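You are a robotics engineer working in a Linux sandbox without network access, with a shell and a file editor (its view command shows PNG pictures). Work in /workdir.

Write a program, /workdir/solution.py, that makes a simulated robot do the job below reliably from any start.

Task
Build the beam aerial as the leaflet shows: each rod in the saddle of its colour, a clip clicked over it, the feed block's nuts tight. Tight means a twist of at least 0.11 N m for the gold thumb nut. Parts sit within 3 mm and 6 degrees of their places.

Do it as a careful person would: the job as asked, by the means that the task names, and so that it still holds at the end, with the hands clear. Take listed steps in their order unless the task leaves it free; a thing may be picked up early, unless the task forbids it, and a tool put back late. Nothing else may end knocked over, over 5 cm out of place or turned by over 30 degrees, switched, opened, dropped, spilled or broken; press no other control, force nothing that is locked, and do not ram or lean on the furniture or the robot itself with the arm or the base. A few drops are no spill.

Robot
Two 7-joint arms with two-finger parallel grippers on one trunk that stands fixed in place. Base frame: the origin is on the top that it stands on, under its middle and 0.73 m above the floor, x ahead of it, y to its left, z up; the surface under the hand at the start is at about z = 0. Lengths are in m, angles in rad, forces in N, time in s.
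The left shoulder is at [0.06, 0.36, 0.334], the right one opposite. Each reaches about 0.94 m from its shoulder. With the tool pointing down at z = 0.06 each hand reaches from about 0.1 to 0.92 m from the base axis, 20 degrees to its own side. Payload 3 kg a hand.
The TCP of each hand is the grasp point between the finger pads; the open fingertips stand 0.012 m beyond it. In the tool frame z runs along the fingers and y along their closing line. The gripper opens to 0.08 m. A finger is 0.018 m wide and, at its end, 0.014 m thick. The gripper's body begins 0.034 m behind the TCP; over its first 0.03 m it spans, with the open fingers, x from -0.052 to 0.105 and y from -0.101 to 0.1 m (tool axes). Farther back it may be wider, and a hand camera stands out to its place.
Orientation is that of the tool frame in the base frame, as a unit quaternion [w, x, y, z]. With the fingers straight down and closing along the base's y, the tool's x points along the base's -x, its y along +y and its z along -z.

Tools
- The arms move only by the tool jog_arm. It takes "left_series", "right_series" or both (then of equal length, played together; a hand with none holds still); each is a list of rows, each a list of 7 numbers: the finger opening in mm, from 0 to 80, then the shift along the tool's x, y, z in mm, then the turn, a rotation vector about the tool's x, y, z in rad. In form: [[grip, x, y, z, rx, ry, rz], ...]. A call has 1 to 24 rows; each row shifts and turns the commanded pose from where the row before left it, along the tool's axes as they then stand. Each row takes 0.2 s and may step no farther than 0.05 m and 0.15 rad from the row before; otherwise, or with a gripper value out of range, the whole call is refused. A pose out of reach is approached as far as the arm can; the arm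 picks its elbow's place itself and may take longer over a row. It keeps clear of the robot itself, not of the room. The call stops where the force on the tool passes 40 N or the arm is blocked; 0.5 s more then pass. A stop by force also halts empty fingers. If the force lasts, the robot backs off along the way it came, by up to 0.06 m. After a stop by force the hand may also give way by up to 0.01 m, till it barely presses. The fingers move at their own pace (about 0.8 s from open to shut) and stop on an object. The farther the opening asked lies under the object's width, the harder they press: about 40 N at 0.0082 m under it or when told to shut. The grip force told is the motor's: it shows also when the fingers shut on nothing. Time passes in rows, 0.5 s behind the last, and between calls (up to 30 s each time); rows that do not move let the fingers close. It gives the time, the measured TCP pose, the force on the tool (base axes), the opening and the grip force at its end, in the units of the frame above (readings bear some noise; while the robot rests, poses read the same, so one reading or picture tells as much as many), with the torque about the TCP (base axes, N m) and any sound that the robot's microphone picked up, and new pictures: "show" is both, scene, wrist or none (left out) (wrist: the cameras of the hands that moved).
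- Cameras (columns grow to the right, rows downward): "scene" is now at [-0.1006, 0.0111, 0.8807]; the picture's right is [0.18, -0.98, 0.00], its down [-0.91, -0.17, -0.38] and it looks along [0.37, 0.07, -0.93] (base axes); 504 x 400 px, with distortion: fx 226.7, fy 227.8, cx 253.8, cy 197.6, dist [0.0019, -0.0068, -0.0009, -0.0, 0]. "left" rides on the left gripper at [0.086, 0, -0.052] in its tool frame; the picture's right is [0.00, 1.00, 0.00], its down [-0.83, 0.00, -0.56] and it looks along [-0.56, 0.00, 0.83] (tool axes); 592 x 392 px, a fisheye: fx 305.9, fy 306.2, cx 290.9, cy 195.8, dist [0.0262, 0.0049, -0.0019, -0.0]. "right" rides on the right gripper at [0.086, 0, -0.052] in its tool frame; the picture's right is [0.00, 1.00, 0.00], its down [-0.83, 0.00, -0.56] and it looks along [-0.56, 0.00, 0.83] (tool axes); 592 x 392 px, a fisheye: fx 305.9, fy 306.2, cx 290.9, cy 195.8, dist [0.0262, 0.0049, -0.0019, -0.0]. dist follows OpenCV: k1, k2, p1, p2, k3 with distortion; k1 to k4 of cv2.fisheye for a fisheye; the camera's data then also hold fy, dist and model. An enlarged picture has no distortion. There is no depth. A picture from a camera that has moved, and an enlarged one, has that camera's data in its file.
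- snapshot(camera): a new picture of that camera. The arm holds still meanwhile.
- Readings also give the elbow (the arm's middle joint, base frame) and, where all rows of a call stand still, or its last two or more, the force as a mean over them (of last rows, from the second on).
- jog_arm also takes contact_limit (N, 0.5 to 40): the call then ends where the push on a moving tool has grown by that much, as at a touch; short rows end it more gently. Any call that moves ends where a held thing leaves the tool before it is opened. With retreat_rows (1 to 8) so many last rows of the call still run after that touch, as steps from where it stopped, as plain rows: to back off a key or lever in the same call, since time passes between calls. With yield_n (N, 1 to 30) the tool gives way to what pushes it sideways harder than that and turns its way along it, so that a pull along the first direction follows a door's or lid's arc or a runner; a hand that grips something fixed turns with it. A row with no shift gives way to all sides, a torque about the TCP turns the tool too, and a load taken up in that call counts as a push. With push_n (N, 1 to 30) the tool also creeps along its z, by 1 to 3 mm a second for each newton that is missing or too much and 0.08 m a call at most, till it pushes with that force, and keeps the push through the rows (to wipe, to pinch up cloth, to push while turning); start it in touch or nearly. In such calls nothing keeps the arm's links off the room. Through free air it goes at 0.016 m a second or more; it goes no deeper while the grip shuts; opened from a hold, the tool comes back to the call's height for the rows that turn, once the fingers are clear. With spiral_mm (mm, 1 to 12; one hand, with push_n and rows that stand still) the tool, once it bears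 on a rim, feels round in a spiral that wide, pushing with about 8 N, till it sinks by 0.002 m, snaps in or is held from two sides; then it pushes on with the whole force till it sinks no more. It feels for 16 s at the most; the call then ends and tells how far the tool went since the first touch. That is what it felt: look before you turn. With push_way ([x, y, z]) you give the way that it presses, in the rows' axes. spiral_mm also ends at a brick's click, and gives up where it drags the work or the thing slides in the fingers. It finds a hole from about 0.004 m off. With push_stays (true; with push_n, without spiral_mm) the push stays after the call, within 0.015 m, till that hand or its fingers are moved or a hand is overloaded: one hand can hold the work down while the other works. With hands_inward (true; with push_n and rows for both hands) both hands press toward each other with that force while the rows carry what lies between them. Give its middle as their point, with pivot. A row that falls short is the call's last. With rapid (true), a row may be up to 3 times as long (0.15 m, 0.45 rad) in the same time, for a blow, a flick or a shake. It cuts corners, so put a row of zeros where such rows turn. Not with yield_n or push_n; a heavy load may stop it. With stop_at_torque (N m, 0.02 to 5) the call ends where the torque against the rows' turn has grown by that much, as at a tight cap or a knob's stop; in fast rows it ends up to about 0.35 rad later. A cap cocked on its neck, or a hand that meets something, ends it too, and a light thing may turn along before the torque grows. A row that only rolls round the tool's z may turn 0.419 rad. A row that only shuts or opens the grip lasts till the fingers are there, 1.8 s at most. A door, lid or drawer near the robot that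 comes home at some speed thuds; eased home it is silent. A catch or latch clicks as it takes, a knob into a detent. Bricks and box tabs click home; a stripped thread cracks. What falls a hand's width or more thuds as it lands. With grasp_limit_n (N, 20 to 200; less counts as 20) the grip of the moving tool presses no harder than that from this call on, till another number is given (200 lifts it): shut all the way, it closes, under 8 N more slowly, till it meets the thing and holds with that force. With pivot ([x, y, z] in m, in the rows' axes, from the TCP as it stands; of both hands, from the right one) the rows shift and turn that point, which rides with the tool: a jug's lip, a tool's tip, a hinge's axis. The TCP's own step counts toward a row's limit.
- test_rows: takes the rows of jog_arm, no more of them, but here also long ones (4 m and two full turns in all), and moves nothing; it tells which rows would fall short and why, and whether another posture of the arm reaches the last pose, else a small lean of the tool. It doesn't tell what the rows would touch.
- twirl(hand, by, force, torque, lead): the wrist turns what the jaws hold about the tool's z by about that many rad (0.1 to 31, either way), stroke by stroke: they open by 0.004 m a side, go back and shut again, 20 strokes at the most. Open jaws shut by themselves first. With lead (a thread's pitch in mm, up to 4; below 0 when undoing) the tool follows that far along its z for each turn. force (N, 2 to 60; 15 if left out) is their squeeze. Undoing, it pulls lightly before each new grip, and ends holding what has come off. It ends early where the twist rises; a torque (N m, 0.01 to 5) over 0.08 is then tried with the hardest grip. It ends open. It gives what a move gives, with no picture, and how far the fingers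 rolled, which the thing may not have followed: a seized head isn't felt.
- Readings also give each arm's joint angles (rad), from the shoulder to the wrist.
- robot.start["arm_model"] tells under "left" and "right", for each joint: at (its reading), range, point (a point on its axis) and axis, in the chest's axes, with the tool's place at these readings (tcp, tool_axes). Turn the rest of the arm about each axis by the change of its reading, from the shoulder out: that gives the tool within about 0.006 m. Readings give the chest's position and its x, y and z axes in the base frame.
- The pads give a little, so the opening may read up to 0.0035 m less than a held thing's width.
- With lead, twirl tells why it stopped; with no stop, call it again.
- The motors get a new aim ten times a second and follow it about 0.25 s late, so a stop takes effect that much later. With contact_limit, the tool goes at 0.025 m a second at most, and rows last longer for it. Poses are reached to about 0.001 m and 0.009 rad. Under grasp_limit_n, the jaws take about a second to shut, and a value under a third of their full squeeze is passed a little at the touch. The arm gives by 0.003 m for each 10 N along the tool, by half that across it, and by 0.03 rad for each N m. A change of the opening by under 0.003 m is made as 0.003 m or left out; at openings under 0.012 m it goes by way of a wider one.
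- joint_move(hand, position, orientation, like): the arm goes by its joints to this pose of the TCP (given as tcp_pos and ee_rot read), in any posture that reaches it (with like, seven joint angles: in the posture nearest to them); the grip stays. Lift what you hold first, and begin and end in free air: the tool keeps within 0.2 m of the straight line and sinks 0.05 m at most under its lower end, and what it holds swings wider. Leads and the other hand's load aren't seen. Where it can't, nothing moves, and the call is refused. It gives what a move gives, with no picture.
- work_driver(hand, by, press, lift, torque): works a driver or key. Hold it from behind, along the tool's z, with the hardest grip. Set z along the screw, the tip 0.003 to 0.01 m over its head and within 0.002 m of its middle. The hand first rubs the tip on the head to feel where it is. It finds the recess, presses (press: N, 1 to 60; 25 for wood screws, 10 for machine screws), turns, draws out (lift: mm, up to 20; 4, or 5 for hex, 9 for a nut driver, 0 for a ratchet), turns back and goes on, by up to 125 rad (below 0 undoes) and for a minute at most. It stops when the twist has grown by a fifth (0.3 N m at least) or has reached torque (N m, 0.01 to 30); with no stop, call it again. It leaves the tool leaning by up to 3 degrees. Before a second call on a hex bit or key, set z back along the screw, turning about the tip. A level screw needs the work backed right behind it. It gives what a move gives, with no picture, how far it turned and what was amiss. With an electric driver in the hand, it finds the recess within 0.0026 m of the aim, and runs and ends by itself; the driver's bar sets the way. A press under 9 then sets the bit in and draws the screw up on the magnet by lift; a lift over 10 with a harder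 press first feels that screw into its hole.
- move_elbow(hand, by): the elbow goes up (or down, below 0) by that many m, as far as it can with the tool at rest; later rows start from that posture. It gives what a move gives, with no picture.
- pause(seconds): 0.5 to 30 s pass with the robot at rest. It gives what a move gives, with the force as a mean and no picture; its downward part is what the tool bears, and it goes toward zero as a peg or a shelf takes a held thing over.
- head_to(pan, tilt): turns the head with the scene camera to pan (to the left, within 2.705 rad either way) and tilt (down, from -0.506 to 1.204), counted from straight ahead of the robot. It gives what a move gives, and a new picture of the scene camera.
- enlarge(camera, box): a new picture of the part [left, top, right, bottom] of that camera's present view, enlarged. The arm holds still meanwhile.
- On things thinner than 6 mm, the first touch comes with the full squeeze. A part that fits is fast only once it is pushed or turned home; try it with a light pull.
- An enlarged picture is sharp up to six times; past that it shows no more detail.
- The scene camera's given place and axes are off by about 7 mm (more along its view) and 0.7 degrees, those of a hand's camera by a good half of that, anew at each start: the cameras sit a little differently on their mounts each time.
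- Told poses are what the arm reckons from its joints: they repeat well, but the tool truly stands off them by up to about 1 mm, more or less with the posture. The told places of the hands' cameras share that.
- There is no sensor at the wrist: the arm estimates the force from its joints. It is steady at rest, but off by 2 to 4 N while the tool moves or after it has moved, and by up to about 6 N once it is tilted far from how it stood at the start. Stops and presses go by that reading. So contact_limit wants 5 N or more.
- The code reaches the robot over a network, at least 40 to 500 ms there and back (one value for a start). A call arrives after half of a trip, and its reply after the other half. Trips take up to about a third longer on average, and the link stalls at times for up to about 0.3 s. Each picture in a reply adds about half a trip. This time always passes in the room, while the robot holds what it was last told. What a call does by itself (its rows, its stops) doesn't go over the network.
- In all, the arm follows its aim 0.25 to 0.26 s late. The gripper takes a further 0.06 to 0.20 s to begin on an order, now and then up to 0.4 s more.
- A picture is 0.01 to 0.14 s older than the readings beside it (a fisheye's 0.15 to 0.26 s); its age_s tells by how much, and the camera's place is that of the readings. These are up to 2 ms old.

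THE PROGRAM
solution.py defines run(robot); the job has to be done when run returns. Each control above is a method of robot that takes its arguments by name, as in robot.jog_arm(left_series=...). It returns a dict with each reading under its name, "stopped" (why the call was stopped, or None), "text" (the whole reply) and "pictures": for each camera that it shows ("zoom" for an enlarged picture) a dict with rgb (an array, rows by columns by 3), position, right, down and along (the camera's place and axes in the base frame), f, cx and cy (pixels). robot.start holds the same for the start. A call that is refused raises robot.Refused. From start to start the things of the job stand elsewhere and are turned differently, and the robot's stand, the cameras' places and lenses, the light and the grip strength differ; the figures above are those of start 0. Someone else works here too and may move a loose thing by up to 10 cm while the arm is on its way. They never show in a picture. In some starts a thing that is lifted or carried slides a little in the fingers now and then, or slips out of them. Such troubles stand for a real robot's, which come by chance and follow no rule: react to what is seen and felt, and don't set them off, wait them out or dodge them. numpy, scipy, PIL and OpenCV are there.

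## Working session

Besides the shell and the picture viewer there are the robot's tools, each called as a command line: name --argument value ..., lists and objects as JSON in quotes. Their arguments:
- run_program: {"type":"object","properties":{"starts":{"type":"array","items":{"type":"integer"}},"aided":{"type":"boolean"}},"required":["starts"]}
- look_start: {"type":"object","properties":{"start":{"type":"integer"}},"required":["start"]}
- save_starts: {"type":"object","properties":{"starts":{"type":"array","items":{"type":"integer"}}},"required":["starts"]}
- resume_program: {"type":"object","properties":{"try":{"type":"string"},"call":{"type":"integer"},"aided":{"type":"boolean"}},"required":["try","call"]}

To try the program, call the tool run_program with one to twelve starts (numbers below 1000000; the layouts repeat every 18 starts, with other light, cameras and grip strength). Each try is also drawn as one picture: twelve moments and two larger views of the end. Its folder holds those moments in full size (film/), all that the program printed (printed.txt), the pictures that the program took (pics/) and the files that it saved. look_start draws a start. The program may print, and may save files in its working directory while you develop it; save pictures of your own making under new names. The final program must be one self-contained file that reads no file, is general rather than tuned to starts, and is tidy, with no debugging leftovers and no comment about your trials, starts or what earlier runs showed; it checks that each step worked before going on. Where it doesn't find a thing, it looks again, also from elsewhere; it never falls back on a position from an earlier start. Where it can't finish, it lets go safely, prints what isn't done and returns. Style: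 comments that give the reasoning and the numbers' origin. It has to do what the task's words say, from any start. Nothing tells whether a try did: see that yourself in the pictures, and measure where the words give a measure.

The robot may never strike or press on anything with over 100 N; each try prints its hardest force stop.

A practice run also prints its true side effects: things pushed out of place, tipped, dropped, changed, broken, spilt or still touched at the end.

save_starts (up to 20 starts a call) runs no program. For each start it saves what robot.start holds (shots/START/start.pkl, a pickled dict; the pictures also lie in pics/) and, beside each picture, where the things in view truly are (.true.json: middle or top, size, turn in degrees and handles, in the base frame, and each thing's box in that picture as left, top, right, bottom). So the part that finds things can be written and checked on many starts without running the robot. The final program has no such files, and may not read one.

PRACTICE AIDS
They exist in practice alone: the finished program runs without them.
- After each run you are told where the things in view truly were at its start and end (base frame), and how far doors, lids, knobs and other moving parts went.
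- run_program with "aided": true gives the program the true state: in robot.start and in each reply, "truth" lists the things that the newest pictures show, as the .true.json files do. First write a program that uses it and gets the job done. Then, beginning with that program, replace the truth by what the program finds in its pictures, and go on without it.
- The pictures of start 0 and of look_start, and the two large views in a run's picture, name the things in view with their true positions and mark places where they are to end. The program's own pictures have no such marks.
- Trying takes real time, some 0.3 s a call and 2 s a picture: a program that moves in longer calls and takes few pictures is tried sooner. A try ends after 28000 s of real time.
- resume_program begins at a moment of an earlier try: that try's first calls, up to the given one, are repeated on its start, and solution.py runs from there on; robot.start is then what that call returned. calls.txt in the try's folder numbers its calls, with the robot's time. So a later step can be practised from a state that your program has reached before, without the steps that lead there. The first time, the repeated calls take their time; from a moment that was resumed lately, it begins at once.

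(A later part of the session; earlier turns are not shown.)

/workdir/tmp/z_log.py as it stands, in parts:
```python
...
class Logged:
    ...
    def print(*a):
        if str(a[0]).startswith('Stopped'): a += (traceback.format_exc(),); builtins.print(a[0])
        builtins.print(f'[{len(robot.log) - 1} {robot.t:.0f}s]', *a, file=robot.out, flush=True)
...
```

run_program --starts '[7000,7001,7002,7003,7004,7005,7006,7007,7008,7009,7010,7011]'

```text
start 7000: the program ran to its end; ended at 1351 s after 609 calls; force stops 1, the hardest at 45 N; side effects: none; picture: runs/046_start7000/film.png
truly, at the start (base frame, m): red aerial rod middle [0.469, 0.399, 0.007], turned 60.0 degrees; yellow aerial rod middle [0.476, -0.379, 0.007], turned -173.0 degrees; green aerial rod middle [0.415, 0.038, 0.007], turned 126.0 degrees; blue aerial rod middle [0.388, -0.349, 0.007], turned -136.0 degrees; purple aerial rod middle [0.469, 0.218, 0.007], turned 146.0 degrees; black feed block middle [0.362, -0.14, 0.007], turned -99.0 degrees; white saddle clip middle [0.303, 0.232, 0.008], turned 4.0 degrees; white saddle clip middle [0.226, 0.211, 0.008], turned 73.0 degrees; white saddle clip middle [0.035, -0.195, 0.008], turned -56.0 degrees; white saddle clip middle [0.187, 0.152, 0.008], turned 134.0 degrees; white saddle clip middle [0.249, -0.122, 0.008], turned 91.0 degrees; white saddle clip middle [0.404, -0.469, 0.008], turned 59.0 degrees; gold thumb nut middle [0.481, -0.169, 0.007], turned 92.0 degrees; aerial leaflet middle [0.627, -0.08, 0.133], turned -90.0 degrees; tape measure middle [0.64, -0.56, 0.033], turned -120.0 degrees
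truly, at the end (base frame, m): red aerial rod middle [0.33, 0.135, 0.061], turned 90.0 degrees; orange aerial rod middle [0.33, -0.025, 0.061], turned -90.0 degrees; yellow aerial rod middle [0.33, -0.092, 0.061], turned -89.0 degrees; green aerial rod middle [0.33, -0.159, 0.061], turned 90.0 degrees; blue aerial rod middle [0.33, -0.226, 0.061], turned -90.0 degrees; purple aerial rod middle [0.33, -0.293, 0.061], turned 90.0 degrees; black feed block middle [0.33, 0.056, 0.059], turned -90.0 degrees; white saddle clip middle [0.33, -0.293, 0.062], turned -90.0 degrees; white saddle clip middle [0.33, -0.226, 0.062], turned -90.0 degrees; white saddle clip middle [0.33, -0.159, 0.062], turned -90.0 degrees; white saddle clip middle [0.33, -0.092, 0.062], turned -90.0 degrees; white saddle clip middle [0.33, -0.025, 0.062], turned 90.0 degrees; white saddle clip middle [0.33, 0.135, 0.062], turned 90.0 degrees; gold thumb nut middle [0.33, 0.077, 0.072], turned 88.0 degrees
clip on the red rod: the part slipped out of the fingers
clip on the red rod: the clip part isn't where it was seen
clip on the blue rod: the part slipped out of the fingers
The aerial is built.

start 7001: the program ran to its end; ended at 1332 s after 561 calls; force stops 0; side effects: none; picture: runs/046_start7001/film.png
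truly, at the start (base frame, m): red aerial rod middle [0.419, -0.044, 0.007], turned 7.0 degrees; orange aerial rod middle [0.457, -0.215, 0.007], turned 142.0 degrees; yellow aerial rod middle [0.258, -0.512, 0.007], turned -55.0 degrees; green aerial rod middle [0.551, 0.252, 0.007], turned -163.0 degrees; blue aerial rod middle [0.502, -0.386, 0.007], turned -13.0 degrees; purple aerial rod middle [0.19, 0.252, 0.007], turned 110.0 degrees; black feed block middle [0.525, -0.05, 0.007], turned 0.0 degrees; white saddle clip middle [0.285, -0.209, 0.008], turned -145.0 degrees; white saddle clip middle [0.309, -0.397, 0.008], turned -22.0 degrees; white saddle clip middle [0.191, -0.239, 0.008], turned 16.0 degrees; white saddle clip middle [0.278, -0.063, 0.008], turned 101.0 degrees; white saddle clip middle [0.227, -0.401, 0.008], turned -174.0 degrees; white saddle clip middle [0.324, -0.086, 0.008], turned -110.0 degrees; gold thumb nut middle [0.447, -0.372, 0.007], turned 34.0 degrees; gold thumb nut middle [0.579, -0.435, 0.007], turned -171.0 degrees; aerial leaflet middle [0.677, -0.08, 0.133], turned -90.0 degrees
truly, at the end (base frame, m): red aerial rod middle [0.38, 0.135, 0.061], turned -90.0 degrees; orange aerial rod middle [0.38, -0.025, 0.061], turned 90.0 degrees; yellow aerial rod middle [0.38, -0.092, 0.061], turned 90.0 degrees; green aerial rod middle [0.38, -0.159, 0.061], turned 90.0 degrees; blue aerial rod middle [0.38, -0.226, 0.061], turned 90.0 degrees; purple aerial rod middle [0.38, -0.293, 0.061], turned -90.0 degrees; black feed block middle [0.381, 0.056, 0.059], turned 90.0 degrees; white saddle clip middle [0.38, 0.135, 0.062], turned -90.0 degrees; white saddle clip middle [0.38, -0.226, 0.062], turned 90.0 degrees; white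 saddle clip middle [0.38, -0.159, 0.062], turned -90.0 degrees; white saddle clip middle [0.38, -0.092, 0.062], turned 90.0 degrees; white saddle clip middle [0.38, -0.293, 0.062], turned -90.0 degrees; white saddle clip middle [0.38, -0.025, 0.062], turned -90.0 degrees; gold thumb nut middle [0.38, 0.077, 0.072], turned 13.0 degrees; gold thumb nut middle [0.38, 0.033, 0.072], turned -136.0 degrees
The aerial is built.

start 7002: the program ran to its end; ended at 1359 s after 566 calls; force stops 0; side effects: none; picture: runs/046_start7002/film.png
truly, at the start (base frame, m): red aerial rod middle [0.312, 0.351, 0.007], turned 81.0 degrees; orange aerial rod middle [0.364, -0.305, 0.007], turned -81.0 degrees; yellow aerial rod middle [0.112, -0.225, 0.007], turned 120.0 degrees; green aerial rod middle [0.412, 0.516, 0.007], turned -46.0 degrees; blue aerial rod middle [0.201, -0.074, 0.007], turned 104.0 degrees; purple aerial rod middle [0.336, 0.187, 0.007], turned -174.0 degrees; black feed block middle [0.436, 0.117, 0.007], turned -23.0 degrees; white saddle clip middle [0.452, 0.314, 0.008], turned -174.0 degrees; white saddle clip middle [0.355, -0.019, 0.008], turned -165.0 degrees; white saddle clip middle [0.227, 0.127, 0.008], turned -116.0 degrees; white saddle clip middle [0.504, -0.056, 0.008], turned -102.0 degrees; white saddle clip middle [0.267, -0.224, 0.008], turned -121.0 degrees; white saddle clip middle [0.266, -0.014, 0.008], turned -164.0 degrees; gold thumb nut middle [0.347, -0.065, 0.007], turned 148.0 degrees; gold thumb nut middle [0.246, 0.064, 0.007], turned 4.0 degrees; aerial leaflet middle [0.648, 0.03, 0.133], turned -92.0 degrees
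truly, at the end (base frame, m): red aerial rod middle [0.38, 0.235, 0.061], turned 90.0 degrees; orange aerial rod middle [0.38, 0.075, 0.061], turned -90.0 degrees; yellow aerial rod middle [0.38, 0.008, 0.061], turned 90.0 degrees; green aerial rod middle [0.38, -0.059, 0.061], turned -90.0 degrees; blue aerial rod middle [0.38, -0.126, 0.061], turned 90.0 degrees; purple aerial rod middle [0.38, -0.193, 0.061], turned -90.0 degrees; black feed block middle [0.381, 0.155, 0.059], turned -90.0 degrees; white saddle clip middle [0.38, 0.235, 0.062], turned 89.0 degrees; white saddle clip middle [0.38, 0.008, 0.062], turned 90.0 degrees; white saddle clip middle [0.38, -0.193, 0.062], turned -90.0 degrees; white saddle clip middle [0.38, -0.126, 0.062], turned 90.0 degrees; white saddle clip middle [0.38, 0.075, 0.062], turned 90.0 degrees; white saddle clip middle [0.38, -0.059, 0.062], turned -90.0 degrees; gold thumb nut middle [0.38, 0.177, 0.072], turned 102.0 degrees; gold thumb nut middle [0.38, 0.133, 0.072], turned -45.0 degrees
clip on the purple rod: the part slipped out of the fingers
The aerial is built.

start 7003: the program ran to its end; ended at 1508 s after 592 calls; force stops 0; side effects: none; picture: runs/046_start7003/film.png
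truly, at the start (base frame, m): red aerial rod middle [0.403, 0.483, 0.007], turned 82.0 degrees; orange aerial rod middle [0.34, -0.334, 0.007], turned 91.0 degrees; yellow aerial rod middle [0.213, -0.208, 0.007], turned 89.0 degrees; green aerial rod middle [0.309, 0.417, 0.007], turned 82.0 degrees; blue aerial rod middle [0.45, -0.225, 0.007], turned -23.0 degrees; purple aerial rod middle [0.183, 0.29, 0.007], turned -93.0 degrees; black feed block middle [0.469, 0.134, 0.007], turned -4.0 degrees; white saddle clip middle [0.241, -0.27, 0.008], turned 60.0 degrees; white saddle clip middle [0.367, 0.164, 0.008], turned -25.0 degrees; white saddle clip middle [0.42, -0.003, 0.008], turned 99.0 degrees; white saddle clip middle [0.209, -0.005, 0.008], turned 125.0 degrees; gold thumb nut middle [0.434, -0.062, 0.007], turned -151.0 degrees; gold thumb nut middle [0.272, 0.039, 0.007], turned -31.0 degrees; aerial leaflet middle [0.623, 0.003, 0.133], turned -91.0 degrees; masking tape middle [0.63, 0.52, 0.013], turned -90.0 degrees
truly, at the end (base frame, m): red aerial rod middle [0.33, 0.235, 0.061], turned 90.0 degrees; orange aerial rod middle [0.33, 0.075, 0.061], turned 90.0 degrees; yellow aerial rod middle [0.33, 0.008, 0.061], turned 90.0 degrees; green aerial rod middle [0.33, -0.059, 0.061], turned 90.0 degrees; blue aerial rod middle [0.33, -0.126, 0.061], turned -90.0 degrees; purple aerial rod middle [0.33, -0.193, 0.061], turned -90.0 degrees; black feed block middle [0.33, 0.155, 0.059], turned 90.0 degrees; white saddle clip middle [0.33, -0.126, 0.062], turned 90.0 degrees; white saddle clip middle [0.33, 0.235, 0.062], turned -90.0 degrees; white saddle clip middle [0.33, -0.193, 0.062], turned -90.0 degrees; white saddle clip middle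 [0.33, 0.008, 0.062], turned 90.0 degrees; white saddle clip middle [0.33, -0.059, 0.062], turned 90.0 degrees; white saddle clip middle [0.33, 0.075, 0.062], turned 90.0 degrees; gold thumb nut middle [0.33, 0.133, 0.072], turned -172.0 degrees
feed block: the part slipped out of the fingers
The aerial is built.

start 7004: the program ran to its end; ended at 1254 s after 548 calls; force stops 0; side effects: none; picture: runs/046_start7004/film.png
truly, at the start (base frame, m): red aerial rod middle [0.288, 0.298, 0.007], turned -80.0 degrees; orange aerial rod middle [0.448, -0.408, 0.007], turned -87.0 degrees; yellow aerial rod middle [0.347, -0.406, 0.007], turned 179.0 degrees; green aerial rod middle [0.215, 0.023, 0.007], turned 95.0 degrees; blue aerial rod middle [0.321, -0.189, 0.007], turned -159.0 degrees; purple aerial rod middle [0.293, 0.18, 0.007], turned -137.0 degrees; black feed block middle [0.464, 0.053, 0.007], turned -91.0 degrees; white saddle clip middle [0.421, -0.118, 0.008], turned -111.0 degrees; white saddle clip middle [0.135, -0.259, 0.008], turned -124.0 degrees; white saddle clip middle [0.199, -0.203, 0.008], turned 51.0 degrees; white saddle clip middle [0.208, -0.385, 0.008], turned -176.0 degrees; white saddle clip middle [0.53, -0.308, 0.008], turned 10.0 degrees; white saddle clip middle [0.273, -0.29, 0.008], turned -102.0 degrees; gold thumb nut middle [0.172, -0.16, 0.007], turned -103.0 degrees; gold thumb nut middle [0.343, -0.557, 0.007], turned -8.0 degrees; masking tape middle [0.68, 0.42, 0.013], turned -90.0 degrees
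truly, at the end (base frame, m): red aerial rod middle [0.38, 0.135, 0.061], turned -90.0 degrees; orange aerial rod middle [0.38, -0.025, 0.061], turned -90.0 degrees; yellow aerial rod middle [0.38, -0.092, 0.061], turned -90.0 degrees; green aerial rod middle [0.38, -0.159, 0.061], turned 90.0 degrees; blue aerial rod middle [0.38, -0.226, 0.061], turned 90.0 degrees; purple aerial rod middle [0.38, -0.293, 0.061], turned 90.0 degrees; black feed block middle [0.379, 0.056, 0.059], turned -90.0 degrees; white saddle clip middle [0.38, 0.135, 0.062], turned -90.0 degrees; white saddle clip middle [0.38, -0.293, 0.062], turned 90.0 degrees; white saddle clip middle [0.38, -0.092, 0.062], turned 90.0 degrees; white saddle clip middle [0.38, -0.226, 0.062], turned 90.0 degrees; white saddle clip middle [0.38, -0.025, 0.062], turned 90.0 degrees; white saddle clip middle [0.38, -0.159, 0.062], turned -89.0 degrees; gold thumb nut middle [0.38, 0.077, 0.072], turned -64.0 degrees; gold thumb nut middle [0.38, 0.033, 0.072], turned 92.0 degrees
The aerial is built.

start 7005: the program ran to its end; ended at 1407 s after 601 calls; force stops 1, the hardest at 40 N; side effects: none; picture: runs/046_start7005/film.png
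truly, at the start (base frame, m): red aerial rod middle [0.268, -0.103, 0.007], turned 13.0 degrees; orange aerial rod middle [0.393, -0.511, 0.007], turned -91.0 degrees; yellow aerial rod middle [0.246, -0.624, 0.007], turned 16.0 degrees; green aerial rod middle [0.473, 0.323, 0.007], turned -170.0 degrees; blue aerial rod middle [0.265, -0.246, 0.007], turned 92.0 degrees; purple aerial rod middle [0.526, 0.164, 0.007], turned 175.0 degrees; black feed block middle [0.425, -0.056, 0.007], turned 5.0 degrees; white saddle clip middle [0.347, -0.077, 0.008], turned 30.0 degrees; white saddle clip middle [0.31, 0.109, 0.008], turned 156.0 degrees; white saddle clip middle [0.112, -0.09, 0.008], turned 152.0 degrees; white saddle clip middle [0.416, 0.089, 0.008], turned -153.0 degrees; white saddle clip middle [0.273, 0.046, 0.008], turned 133.0 degrees; white saddle clip middle [0.323, -0.153, 0.008], turned 90.0 degrees; gold thumb nut middle [0.396, -0.46, 0.007], turned 16.0 degrees; gold thumb nut middle [0.225, -0.3, 0.007], turned 106.0 degrees; aerial leaflet middle [0.667, -0.231, 0.133], turned -89.0 degrees
truly, at the end (base frame, m): red aerial rod middle [0.38, 0.035, 0.061], turned -90.0 degrees; orange aerial rod middle [0.38, -0.125, 0.061], turned -90.0 degrees; yellow aerial rod middle [0.38, -0.192, 0.061], turned 90.0 degrees; green aerial rod middle [0.38, -0.259, 0.061], turned 90.0 degrees; blue aerial rod middle [0.38, -0.326, 0.061], turned 90.0 degrees; purple aerial rod middle [0.38, -0.393, 0.061], turned 90.0 degrees; black feed block middle [0.38, -0.046, 0.059], turned -90.0 degrees; white saddle clip middle [0.38, -0.125, 0.062], turned 90.0 degrees; white saddle clip middle [0.38, -0.192, 0.062], turned 90.0 degrees; white saddle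 clip middle [0.38, -0.326, 0.062], turned 90.0 degrees; white saddle clip middle [0.38, 0.035, 0.062], turned -90.0 degrees; white saddle clip middle [0.38, -0.393, 0.062], turned -90.0 degrees; white saddle clip middle [0.38, -0.259, 0.062], turned 90.0 degrees; gold thumb nut middle [0.38, -0.023, 0.072], turned 33.0 degrees; gold thumb nut middle [0.38, -0.067, 0.072], turned 132.0 degrees
red rod: the part slipped out of the fingers
clip on the green rod: the part slipped out of the fingers
clip on the green rod: the part slipped out of the fingers
The aerial is built.

start 7006: the program ran to its end; ended at 1187 s after 547 calls; force stops 0; side effects: none; picture: runs/046_start7006/film.png
truly, at the start (base frame, m): red aerial rod middle [0.37, 0.4, 0.007], turned -71.0 degrees; orange aerial rod middle [0.116, -0.134, 0.007], turned -6.0 degrees; yellow aerial rod middle [0.208, -0.194, 0.007], turned 151.0 degrees; green aerial rod middle [0.179, 0.187, 0.007], turned -80.0 degrees; blue aerial rod middle [0.276, -0.338, 0.007], turned -62.0 degrees; purple aerial rod middle [0.306, 0.223, 0.007], turned -27.0 degrees; black feed block middle [0.439, -0.058, 0.007], turned 166.0 degrees; white saddle clip middle [0.513, 0.075, 0.008], turned -85.0 degrees; white saddle clip middle [0.226, -0.025, 0.008], turned 146.0 degrees; white saddle clip middle [0.396, 0.312, 0.008], turned 115.0 degrees; white saddle clip middle [0.344, 0.074, 0.008], turned 28.0 degrees; white saddle clip middle [0.236, 0.036, 0.008], turned 132.0 degrees; white saddle clip middle [0.367, -0.253, 0.008], turned -177.0 degrees; gold thumb nut middle [0.312, -0.035, 0.007], turned -111.0 degrees; gold thumb nut middle [0.287, -0.165, 0.007], turned 8.0 degrees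; aerial leaflet middle [0.677, 0.02, 0.133], turned -90.0 degrees
truly, at the end (base frame, m): red aerial rod middle [0.38, 0.235, 0.061], turned -90.0 degrees; orange aerial rod middle [0.38, 0.075, 0.061], turned 90.0 degrees; yellow aerial rod middle [0.38, 0.008, 0.061], turned 90.0 degrees; green aerial rod middle [0.38, -0.059, 0.061], turned -90.0 degrees; blue aerial rod middle [0.38, -0.126, 0.061], turned -90.0 degrees; purple aerial rod middle [0.38, -0.193, 0.061], turned -90.0 degrees; black feed block middle [0.38, 0.156, 0.059], turned 90.0 degrees; white saddle clip middle [0.38, 0.075, 0.062], turned 90.0 degrees; white saddle clip middle [0.38, -0.059, 0.062], turned 90.0 degrees; white saddle clip middle [0.38, -0.193, 0.062], turned 90.0 degrees; white saddle clip middle [0.38, 0.235, 0.062], turned -90.0 degrees; white saddle clip middle [0.38, 0.008, 0.062], turned -90.0 degrees; white saddle clip middle [0.38, -0.126, 0.062], turned -90.0 degrees; gold thumb nut middle [0.38, 0.177, 0.072], turned -136.0 degrees; gold thumb nut middle [0.38, 0.133, 0.072], turned -19.0 degrees
green rod: the jaws didn't shut on the part as they should
green rod: the green part isn't where it was seen
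The aerial is built.

start 7007: the program ran to its end; ended at 1290 s after 545 calls; force stops 0; side effects: none; picture: runs/046_start7007/film.png
truly, at the start (base frame, m): red aerial rod middle [0.497, 0.278, 0.007], turned -148.0 degrees; orange aerial rod middle [0.452, -0.437, 0.007], turned -62.0 degrees; yellow aerial rod middle [0.381, -0.566, 0.007], turned -121.0 degrees; green aerial rod middle [0.329, 0.302, 0.007], turned 45.0 degrees; blue aerial rod middle [0.206, -0.474, 0.007], turned 159.0 degrees; purple aerial rod middle [0.292, 0.093, 0.007], turned 167.0 degrees; black feed block middle [0.438, -0.069, 0.007], turned -2.0 degrees; white saddle clip middle [0.121, -0.129, 0.008], turned 134.0 degrees; white saddle clip middle [0.253, -0.323, 0.008], turned 70.0 degrees; white saddle clip middle [0.535, -0.076, 0.008], turned 139.0 degrees; white saddle clip middle [0.449, -0.221, 0.008], turned 0.0 degrees; white saddle clip middle [0.288, -0.263, 0.008], turned -120.0 degrees; gold thumb nut middle [0.319, -0.057, 0.007], turned 6.0 degrees; aerial leaflet middle [0.677, -0.08, 0.133], turned -90.0 degrees; masking tape middle [0.68, 0.42, 0.013], turned -90.0 degrees
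truly, at the end (base frame, m): red aerial rod middle [0.38, 0.135, 0.061], turned -90.0 degrees; orange aerial rod middle [0.38, -0.025, 0.061], turned -90.0 degrees; yellow aerial rod middle [0.38, -0.092, 0.061], turned -90.0 degrees; green aerial rod middle [0.38, -0.159, 0.061], turned 90.0 degrees; blue aerial rod middle [0.38, -0.226, 0.061], turned -90.0 degrees; purple aerial rod middle [0.38, -0.293, 0.061], turned -90.0 degrees; black feed block middle [0.38, 0.055, 0.059], turned 90.0 degrees; white saddle clip middle [0.38, -0.293, 0.062], turned -90.0 degrees; white saddle clip middle [0.38, -0.226, 0.062], turned -90.0 degrees; white saddle clip middle [0.38, -0.092, 0.062], turned -90.0 degrees; white saddle clip middle [0.38, -0.159, 0.062], turned -90.0 degrees; white saddle clip middle [0.38, 0.135, 0.062], turned -90.0 degrees; gold thumb nut middle [0.38, 0.077, 0.072], turned -17.0 degrees; gold thumb nut middle [0.38, 0.033, 0.072], turned 12.0 degrees
The aerial is built.

start 7008: the program ran to its end; ended at 1359 s after 570 calls; force stops 0; side effects: none; picture: runs/046_start7008/film.png
truly, at the start (base frame, m): red aerial rod middle [0.412, 0.315, 0.007], turned 76.0 degrees; orange aerial rod middle [0.404, -0.483, 0.007], turned 81.0 degrees; yellow aerial rod middle [0.373, -0.289, 0.007], turned -30.0 degrees; green aerial rod middle [0.487, 0.252, 0.007], turned -84.0 degrees; blue aerial rod middle [0.271, -0.057, 0.007], turned 88.0 degrees; purple aerial rod middle [0.098, 0.097, 0.007], turned -71.0 degrees; black feed block middle [0.36, 0.041, 0.007], turned -121.0 degrees; white saddle clip middle [0.132, 0.252, 0.008], turned -36.0 degrees; white saddle clip middle [0.231, 0.221, 0.008], turned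 -18.0 degrees; white saddle clip middle [0.301, 0.246, 0.008], turned 166.0 degrees; white saddle clip middle [0.169, -0.097, 0.008], turned -174.0 degrees; gold thumb nut middle [0.386, -0.098, 0.007], turned 168.0 degrees; gold thumb nut middle [0.435, -0.139, 0.007], turned -9.0 degrees; aerial leaflet middle [0.586, -0.04, 0.133], turned -87.0 degrees; masking tape middle [0.63, 0.47, 0.013], turned -90.0 degrees
truly, at the end (base frame, m): red aerial rod middle [0.33, 0.185, 0.061], turned 90.0 degrees; orange aerial rod middle [0.33, 0.026, 0.061], turned 90.0 degrees; yellow aerial rod middle [0.33, -0.042, 0.061], turned -90.0 degrees; green aerial rod middle [0.33, -0.109, 0.061], turned -90.0 degrees; blue aerial rod middle [0.33, -0.176, 0.061], turned -90.0 degrees; purple aerial rod middle [0.331, -0.243, 0.061], turned -90.0 degrees; black feed block middle [0.33, 0.105, 0.059], turned -90.0 degrees; white saddle clip middle [0.33, 0.025, 0.062], turned 90.0 degrees; white saddle clip middle [0.33, -0.176, 0.062], turned 90.0 degrees; white saddle clip middle [0.33, -0.243, 0.062], turned -90.0 degrees; white saddle clip middle [0.33, 0.185, 0.062], turned -90.0 degrees; white saddle clip middle [0.33, -0.109, 0.062], turned 90.0 degrees; white saddle clip middle [0.33, -0.042, 0.062], turned 90.0 degrees; gold thumb nut middle [0.33, 0.127, 0.072], turned 133.0 degrees; gold thumb nut middle [0.33, 0.083, 0.072], turned -34.0 degrees
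blue rod: the part slipped out of the fingers
clip on the yellow rod: the clip part isn't where it was seen
The aerial is built.

start 7009: the program ran to its end; ended at 1319 s after 562 calls; force stops 0; side effects: none; picture: runs/046_start7009/film.png
truly, at the start (base frame, m): red aerial rod middle [0.214, 0.17, 0.007], turned 134.0 degrees; orange aerial rod middle [0.422, -0.475, 0.007], turned -42.0 degrees; yellow aerial rod middle [0.638, -0.348, 0.007], turned 63.0 degrees; green aerial rod middle [0.126, 0.241, 0.007], turned 135.0 degrees; blue aerial rod middle [0.218, -0.342, 0.007], turned 47.0 degrees; purple aerial rod middle [0.126, -0.024, 0.007], turned 111.0 degrees; black feed block middle [0.274, -0.089, 0.007], turned -130.0 degrees; white saddle clip middle [0.18, -0.184, 0.008], turned -29.0 degrees; white saddle clip middle [0.425, -0.074, 0.008], turned 68.0 degrees; white saddle clip middle [0.345, -0.011, 0.008], turned 158.0 degrees; white saddle clip middle [0.391, -0.264, 0.008], turned -149.0 degrees; white saddle clip middle [0.288, -0.271, 0.008], turned -93.0 degrees; white saddle clip middle [0.746, -0.203, 0.008], turned -160.0 degrees; gold thumb nut middle [0.574, -0.226, 0.007], turned 122.0 degrees; gold thumb nut middle [0.458, -0.037, 0.007], turned -35.0 degrees; aerial leaflet middle [0.563, 0.077, 0.133], turned -40.0 degrees
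truly, at the end (base frame, m): red aerial rod middle [0.244, 0.01, 0.061], turned 135.0 degrees; orange aerial rod middle [0.357, -0.102, 0.061], turned -45.0 degrees; yellow aerial rod middle [0.405, -0.15, 0.061], turned 135.0 degrees; green aerial rod middle [0.452, -0.198, 0.061], turned -46.0 degrees; blue aerial rod middle [0.499, -0.244, 0.061], turned 135.0 degrees; purple aerial rod middle [0.546, -0.292, 0.061], turned 135.0 degrees; black feed block middle [0.3, -0.046, 0.059], turned -46.0 degrees; white saddle clip middle [0.547, -0.292, 0.062], turned -45.0 degrees; white saddle clip middle [0.357, -0.103, 0.062], turned -45.0 degrees; white saddle clip middle [0.404, -0.15, 0.062], turned 136.0 degrees; white saddle clip middle [0.244, 0.011, 0.062], turned 135.0 degrees; white saddle clip middle [0.452, -0.197, 0.062], turned -45.0 degrees; white saddle clip middle [0.499, -0.245, 0.062], turned -44.0 degrees; gold thumb nut middle [0.316, -0.062, 0.072], turned 115.0 degrees; gold thumb nut middle [0.285, -0.03, 0.072], turned -44.0 degrees
feed block: the jaws didn't shut on the part as they should
feed block: the clip part isn't where it was seen
green rod: the jaws didn't shut on the part as they should
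The aerial is built.

start 7010: the program ran to its end; ended at 1292 s after 586 calls; force stops 0; side effects: none; picture: runs/046_start7010/film.png
truly, at the start (base frame, m): red aerial rod middle [0.534, 0.202, 0.007], turned 27.0 degrees; yellow aerial rod middle [0.455, -0.2, 0.007], turned -19.0 degrees; green aerial rod middle [0.321, 0.17, 0.007], turned 80.0 degrees; blue aerial rod middle [0.328, -0.395, 0.007], turned 7.0 degrees; purple aerial rod middle [0.2, -0.059, 0.007], turned -29.0 degrees; black feed block middle [0.473, 0.042, 0.007], turned -111.0 degrees; white saddle clip middle [0.299, 0.09, 0.008], turned 68.0 degrees; white saddle clip middle [0.077, -0.234, 0.008], turned -66.0 degrees; white saddle clip middle [0.189, 0.058, 0.008], turned -55.0 degrees; white saddle clip middle [0.229, -0.174, 0.008], turned 4.0 degrees; white saddle clip middle [0.148, -0.268, 0.008], turned -6.0 degrees; white saddle clip middle [0.345, -0.119, 0.008], turned -135.0 degrees; gold thumb nut middle [0.505, -0.355, 0.007], turned 67.0 degrees; aerial leaflet middle [0.677, -0.13, 0.133], turned -90.0 degrees; masking tape middle [0.68, 0.37, 0.013], turned -90.0 degrees
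truly, at the end (base frame, m): red aerial rod middle [0.38, 0.086, 0.061], turned 90.0 degrees; orange aerial rod middle [0.38, -0.075, 0.061], turned 90.0 degrees; yellow aerial rod middle [0.38, -0.141, 0.061], turned 90.0 degrees; green aerial rod middle [0.38, -0.209, 0.061], turned 90.0 degrees; blue aerial rod middle [0.381, -0.276, 0.061], turned 90.0 degrees; purple aerial rod middle [0.381, -0.343, 0.061], turned -90.0 degrees; black feed block middle [0.38, 0.006, 0.059], turned -90.0 degrees; white saddle clip middle [0.38, -0.075, 0.062], turned -90.0 degrees; white saddle clip middle [0.38, -0.276, 0.062], turned 91.0 degrees; white saddle clip middle [0.38, -0.343, 0.062], turned -90.0 degrees; white saddle clip middle [0.38, -0.142, 0.062], turned 90.0 degrees; white saddle clip middle [0.38, -0.209, 0.062], turned -90.0 degrees; white saddle clip middle [0.38, 0.085, 0.062], turned -90.0 degrees; gold thumb nut middle [0.38, -0.017, 0.072], turned 119.0 degrees; gold thumb nut middle [0.38, 0.027, 0.072], turned 75.0 degrees
The aerial is built.

start 7011: the program ran to its end; ended at 1391 s after 600 calls; force stops 0; side effects: none; picture: runs/046_start7011/film.png
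truly, at the start (base frame, m): red aerial rod middle [0.267, 0.2, 0.007], turned -14.0 degrees; orange aerial rod middle [0.3, -0.425, 0.007], turned 22.0 degrees; yellow aerial rod middle [0.398, -0.405, 0.007], turned -1.0 degrees; green aerial rod middle [0.492, 0.228, 0.007], turned 99.0 degrees; blue aerial rod middle [0.314, 0.011, 0.007], turned -112.0 degrees; purple aerial rod middle [0.342, 0.407, 0.007], turned 100.0 degrees; black feed block middle [0.469, -0.211, 0.007], turned 48.0 degrees; white saddle clip middle [0.404, 0.282, 0.008], turned 140.0 degrees; white saddle clip middle [0.302, -0.095, 0.008], turned -14.0 degrees; white saddle clip middle [0.46, 0.097, 0.008], turned -89.0 degrees; white saddle clip middle [0.18, 0.16, 0.008], turned -116.0 degrees; white saddle clip middle [0.513, 0.097, 0.008], turned -111.0 degrees; white saddle clip middle [0.174, 0.015, 0.008], turned 178.0 degrees; gold thumb nut middle [0.351, -0.093, 0.007], turned -138.0 degrees; aerial leaflet middle [0.667, -0.022, 0.133], turned -90.0 degrees; masking tape middle [0.68, 0.52, 0.013], turned -90.0 degrees
truly, at the end (base frame, m): red aerial rod middle [0.38, 0.235, 0.061], turned 90.0 degrees; orange aerial rod middle [0.38, 0.075, 0.061], turned 90.0 degrees; yellow aerial rod middle [0.38, 0.008, 0.061], turned 90.0 degrees; green aerial rod middle [0.38, -0.059, 0.061], turned 90.0 degrees; blue aerial rod middle [0.38, -0.126, 0.061], turned -90.0 degrees; purple aerial rod middle [0.38, -0.193, 0.061], turned 90.0 degrees; black feed block middle [0.38, 0.155, 0.059], turned -90.0 degrees; white saddle clip middle [0.38, 0.235, 0.062], turned -90.0 degrees; white saddle clip middle [0.38, 0.008, 0.062], turned 90.0 degrees; white saddle clip middle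 [0.38, -0.059, 0.062], turned -90.0 degrees; white saddle clip middle [0.38, -0.193, 0.062], turned 90.0 degrees; white saddle clip middle [0.38, -0.126, 0.062], turned 90.0 degrees; white saddle clip middle [0.38, 0.075, 0.062], turned -90.0 degrees; gold thumb nut middle [0.38, 0.133, 0.072], turned -164.0 degrees
feed block: the jaws didn't shut on the part as they should
feed block: the clip part isn't where it was seen
feed block: no way for the left arm
The aerial is built.
```

```bash
cd /workdir; ls runs | tail -15; ls runs/046_start7000; ls runs/046_start7000/pics | tail -20
```

```text
045_start5001
045_start6005
045_start6011
046_start7000
046_start7001
046_start7002
046_start7003
046_start7004
046_start7005
046_start7006
046_start7007
046_start7008
046_start7009
046_start7010
046_start7011
calls.txt
film
film.png
pics
printed.txt
solution.py
646_zoom.json
646_zoom.png
650_scene.json
650_scene.png
651_zoom.json
651_zoom.png
652_zoom.json
652_zoom.png
653_zoom.json
653_zoom.png
654_zoom.json
654_zoom.png
655_zoom.json
655_zoom.png
656_zoom.json
656_zoom.png
657_zoom.json
657_zoom.png
658_zoom.json
658_zoom.png
```

```bash
cd /workdir; for s in 7000 7003 7011 7007; do echo "=== $s"; cat runs/046_start$s/printed.txt | tail -40; done
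```

```text
=== 7000
clip on the red rod: the part slipped out of the fingers
clip on the red rod: the clip part isn't where it was seen
clip on the blue rod: the part slipped out of the fingers
The aerial is built.
=== 7003
feed block: the part slipped out of the fingers
The aerial is built.
=== 7011
feed block: the jaws didn't shut on the part as they should
feed block: the clip part isn't where it was seen
feed block: no way for the left arm
The aerial is built.
=== 7007
The aerial is built.
```

View /workdir/runs/046_start7000/film.png

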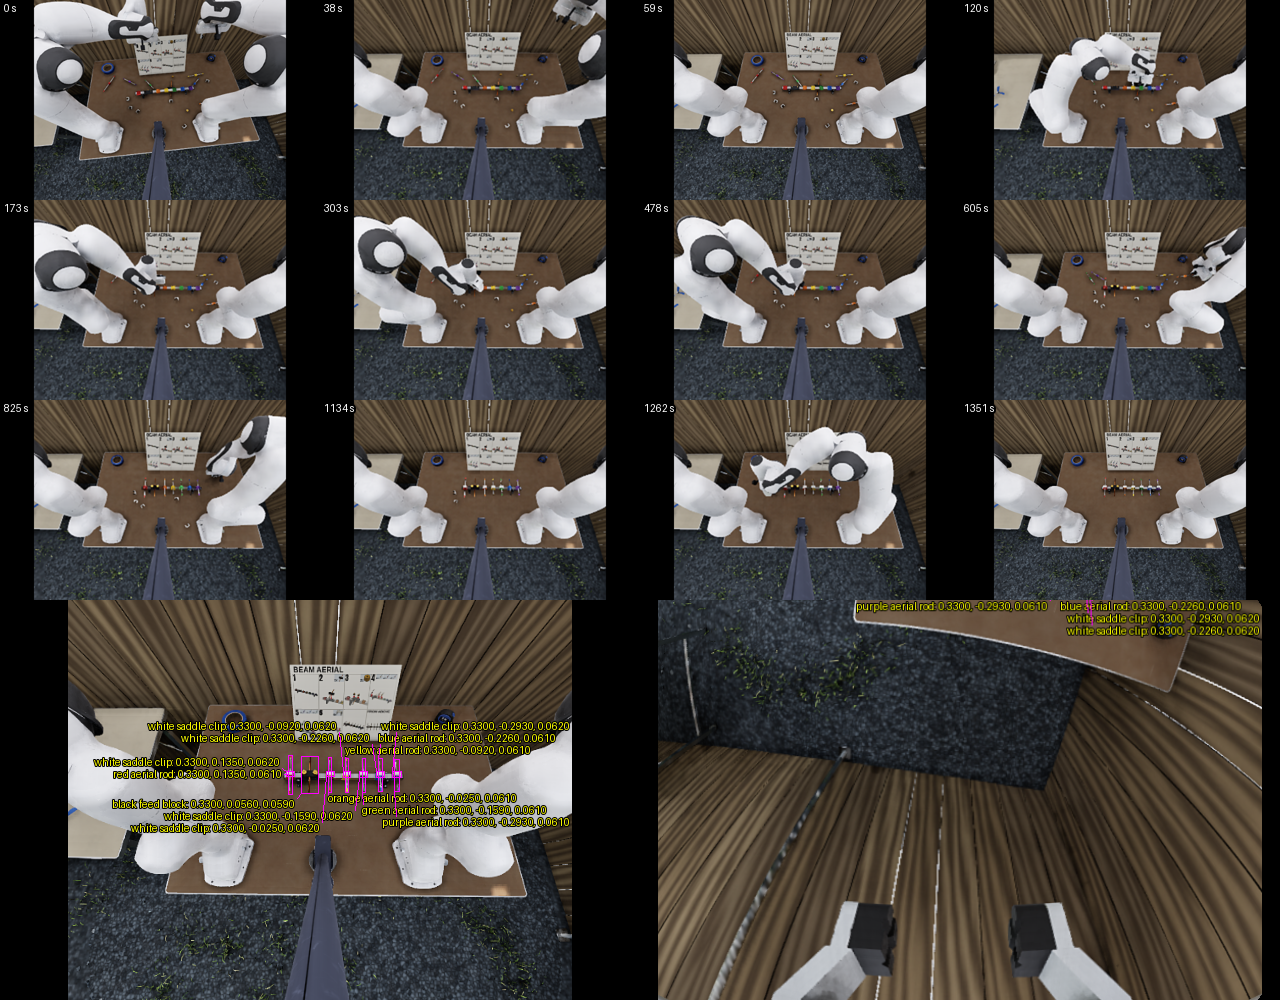

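```bash
cd /workdir; for s in 7000 7003 7011 7007; do echo "=== $s"; ls runs/046_start$s/film; ls runs/046_start$s/pics/*.png | tail -10; tail -12 runs/046_start$s/calls.txt | cut -c1-200; done; cat tmp/mont.py
```

```text
=== 7000
00_0s.png
01_38s.png
02_59s.png
03_120s.png
04_173s.png
05_303s.png
06_478s.png
07_605s.png
08_825s.png
09_1134s.png
10_1262s.png
11_1351s.png
runs/046_start7000/pics/646_zoom.png
runs/046_start7000/pics/650_scene.png
runs/046_start7000/pics/651_zoom.png
runs/046_start7000/pics/652_zoom.png
runs/046_start7000/pics/653_zoom.png
runs/046_start7000/pics/654_zoom.png
runs/046_start7000/pics/655_zoom.png
runs/046_start7000/pics/656_zoom.png
runs/046_start7000/pics/657_zoom.png
runs/046_start7000/pics/658_zoom.png
596 1340.5 s jog_arm
597 1344.4 s joint_move
598 1348.6 s joint_move
599 1349.7 s head_to
600 1349.9 s enlarge
601 1350.1 s enlarge
602 1350.3 s enlarge
603 1350.5 s enlarge
604 1350.6 s enlarge
605 1350.8 s enlarge
606 1351.0 s enlarge
607 1351.2 s enlarge
=== 7003
00_0s.png
01_42s.png
02_94s.png
03_144s.png
04_212s.png
05_327s.png
06_528s.png
07_745s.png
08_1022s.png
09_1196s.png
10_1397s.png
11_1508s.png
runs/046_start7003/pics/631_zoom.png
runs/046_start7003/pics/636_scene.png
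runs/046_start7003/pics/637_zoom.png
runs/046_start7003/pics/638_zoom.png
runs/046_start7003/pics/639_zoom.png
runs/046_start7003/pics/640_zoom.png
runs/046_start7003/pics/641_zoom.png
runs/046_start7003/pics/642_zoom.png
runs/046_start7003/pics/643_zoom.png
runs/046_start7003/pics/644_zoom.png
581 1496.6 s joint_move
582 1498.9 s joint_move
583 1501.5 s joint_move
584 1502.9 s head_to
585 1503.5 s enlarge
586 1504.0 s enlarge
587 1504.6 s enlarge
588 1505.2 s enlarge
589 1505.7 s enlarge
590 1506.2 s enlarge
591 1506.8 s enlarge
592 1507.3 s enlarge
=== 7011
00_0s.png
01_39s.png
02_84s.png
03_125s.png
04_178s.png
05_273s.png
06_343s.png
07_563s.png
08_883s.png
09_1088s.png
10_1277s.png
11_1391s.png
runs/046_start7011/pics/640_zoom.png
runs/046_start7011/pics/644_scene.png
runs/046_start7011/pics/645_zoom.png
runs/046_start7011/pics/646_zoom.png
runs/046_start7011/pics/647_zoom.png
runs/046_start7011/pics/648_zoom.png
runs/046_start7011/pics/649_zoom.png
runs/046_start7011/pics/650_zoom.png
runs/046_start7011/pics/651_zoom.png
runs/046_start7011/pics/652_zoom.png
576 1383.0 s jog_arm
577 1385.4 s joint_move
578 1387.8 s joint_move
579 1389.0 s head_to
580 1389.3 s enlarge
581 1389.6 s enlarge
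582 1389.9 s enlarge
583 1390.1 s enlarge
584 1390.4 s enlarge
585 1390.7 s enlarge
586 1390.9 s enlarge
587 1391.2 s enlarge
=== 7007
00_0s.png
01_36s.png
02_70s.png
03_121s.png
04_176s.png
05_246s.png
06_354s.png
07_583s.png
08_811s.png
09_999s.png
10_1166s.png
11_1290s.png
runs/046_start7007/pics/585_zoom.png
runs/046_start7007/pics/589_scene.png
runs/046_start7007/pics/590_zoom.png
runs/046_start7007/pics/591_zoom.png
runs/046_start7007/pics/592_zoom.png
runs/046_start7007/pics/593_zoom.png
runs/046_start7007/pics/594_zoom.png
runs/046_start7007/pics/595_zoom.png
runs/046_start7007/pics/596_zoom.png
runs/046_start7007/pics/597_zoom.png
530 1281.3 s jog_arm
531 1283.5 s joint_move
532 1286.4 s joint_move
533 1287.6 s head_to
534 1288.1 s enlarge
535 1288.4 s enlarge
536 1288.6 s enlarge
537 1288.9 s enlarge
538 1289.2 s enlarge
539 1289.5 s enlarge
540 1289.7 s enlarge
541 1290.0 s enlarge
import sys,cv2,numpy as np
ims=[]
for a in sys.argv[2:]:
    im=cv2.imread(a); s=400/im.shape[0]; im=cv2.resize(im,None,fx=s,fy=s,interpolation=cv2.INTER_AREA)
    cv2.putText(im,a[-14:],(5,20),0,0.6,(0,255,255),2); ims.append(im)
W=1450; rows=[[]]
for im in ims:
    if sum(i.shape[1] for i in rows[-1])+im.shape[1]>W: rows.append([])
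    rows[-1].append(im)
cv2.imwrite(sys.argv[1],np.vstack([np.hstack(r+[np.zeros((400,W-sum(i.shape[1] for i in r),3),np.uint8)]) for r in rows]))
```

```bash
cd /workdir; python3 tmp/mont.py tmp/e7000.png runs/046_start7000/pics/65[1-8]_zoom.png; python3 tmp/mont.py tmp/e7007.png runs/046_start7007/pics/59[0-7]_zoom.png; python3 -c "
import cv2;print(cv2.imread('tmp/e7000.png').shape)"
```

```text
(1600, 1450, 3)
```

View /workdir/tmp/e7000.png

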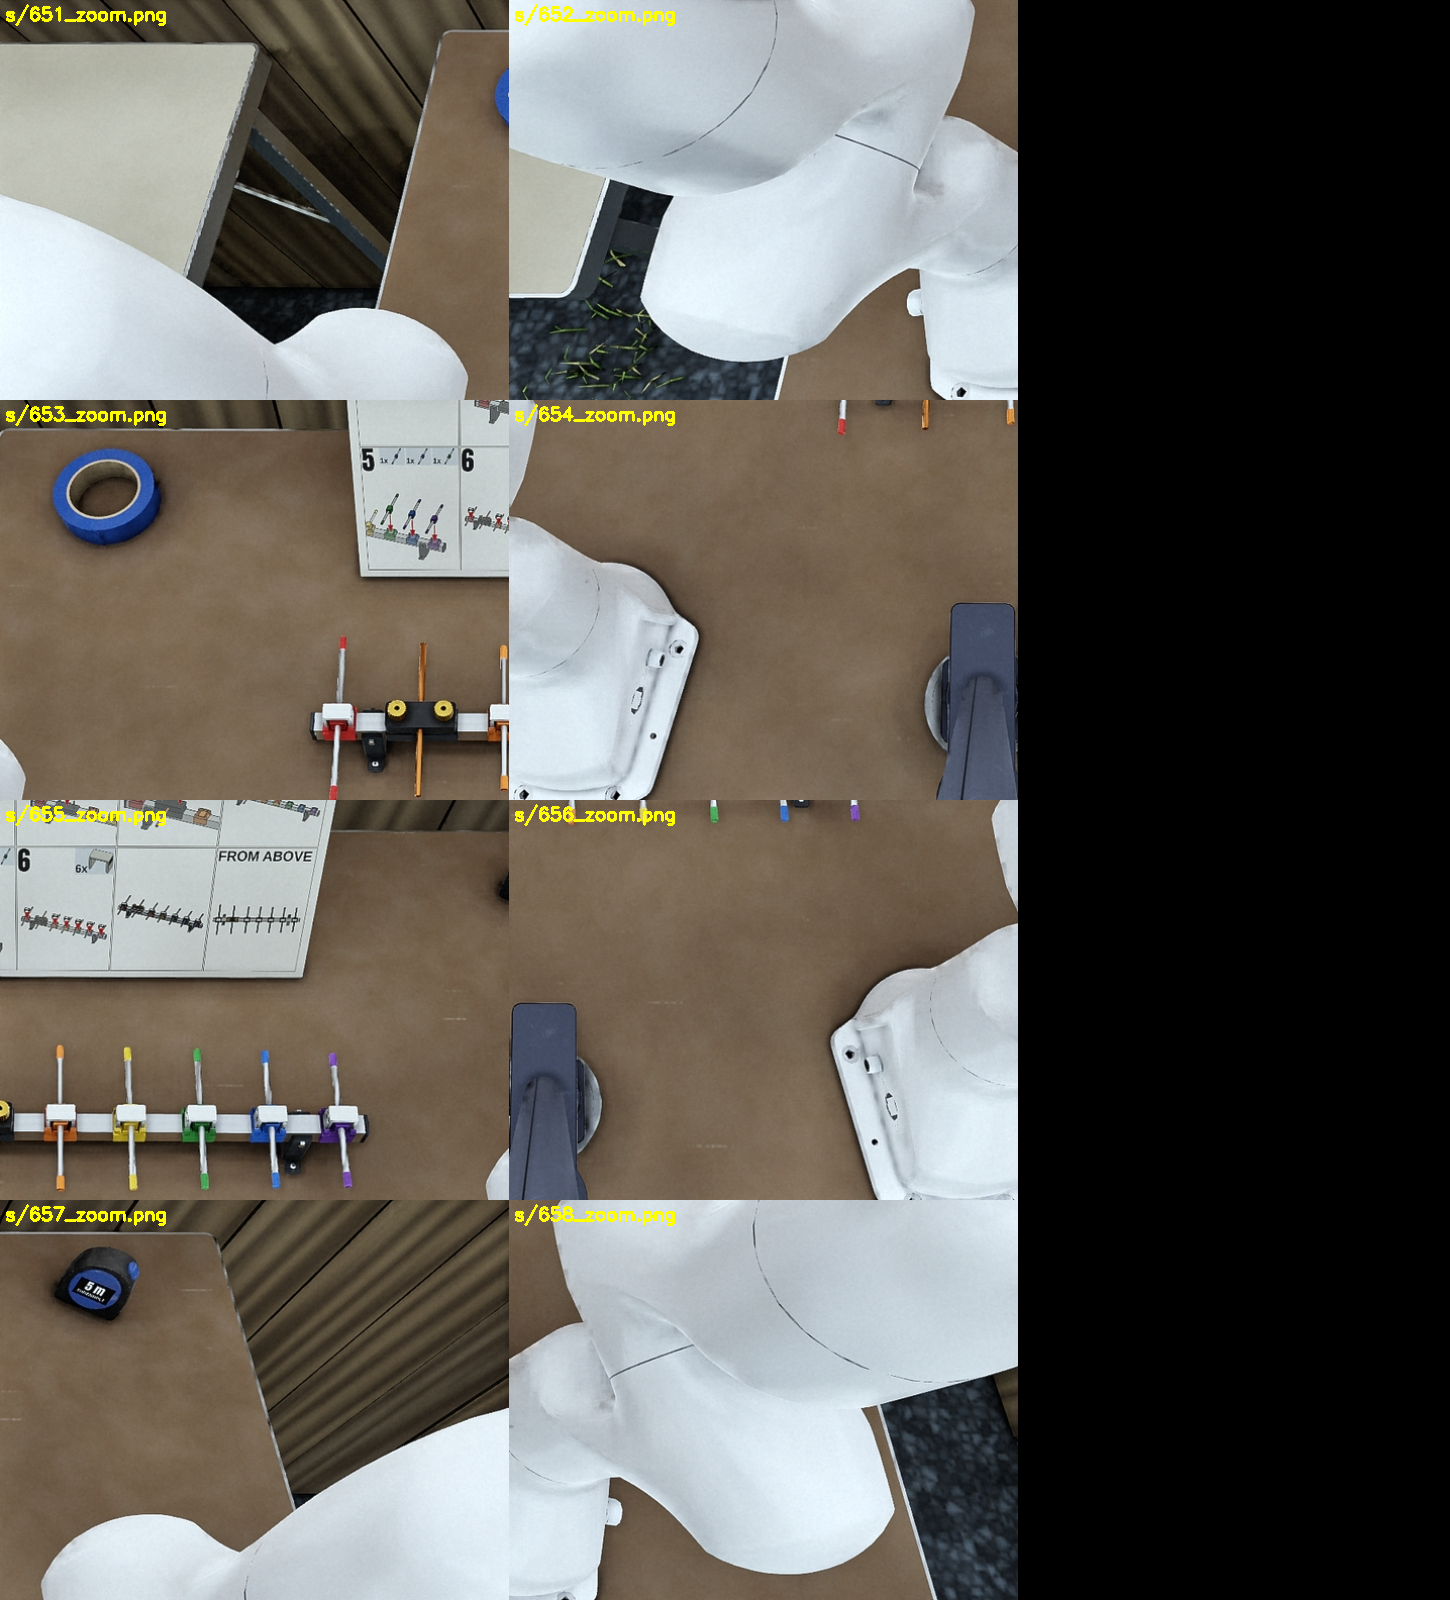

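```bash
cd /workdir; python3 - <<'E'
import cv2,numpy as np
rows=[]
for s,a in ((7003,637),(7011,645),(7007,590)):
    r=[]
    for k in (2,4):
        im=cv2.imread(f'runs/046_start{s}/pics/{a+k}_zoom.png')
        h=im.shape[0]; im=im[int(h*.42):]
        im=cv2.resize(im,None,fx=720/im.shape[1],fy=720/im.shape[1],interpolation=cv2.INTER_CUBIC)
        cv2.putText(im,str(s),(5,20),0,0.6,(0,255,255),2); r.append(im)
    rows.append(np.hstack(r))
cv2.imwrite('tmp/e3.png',np.vstack(rows))
E
```

```text
(no output)
```

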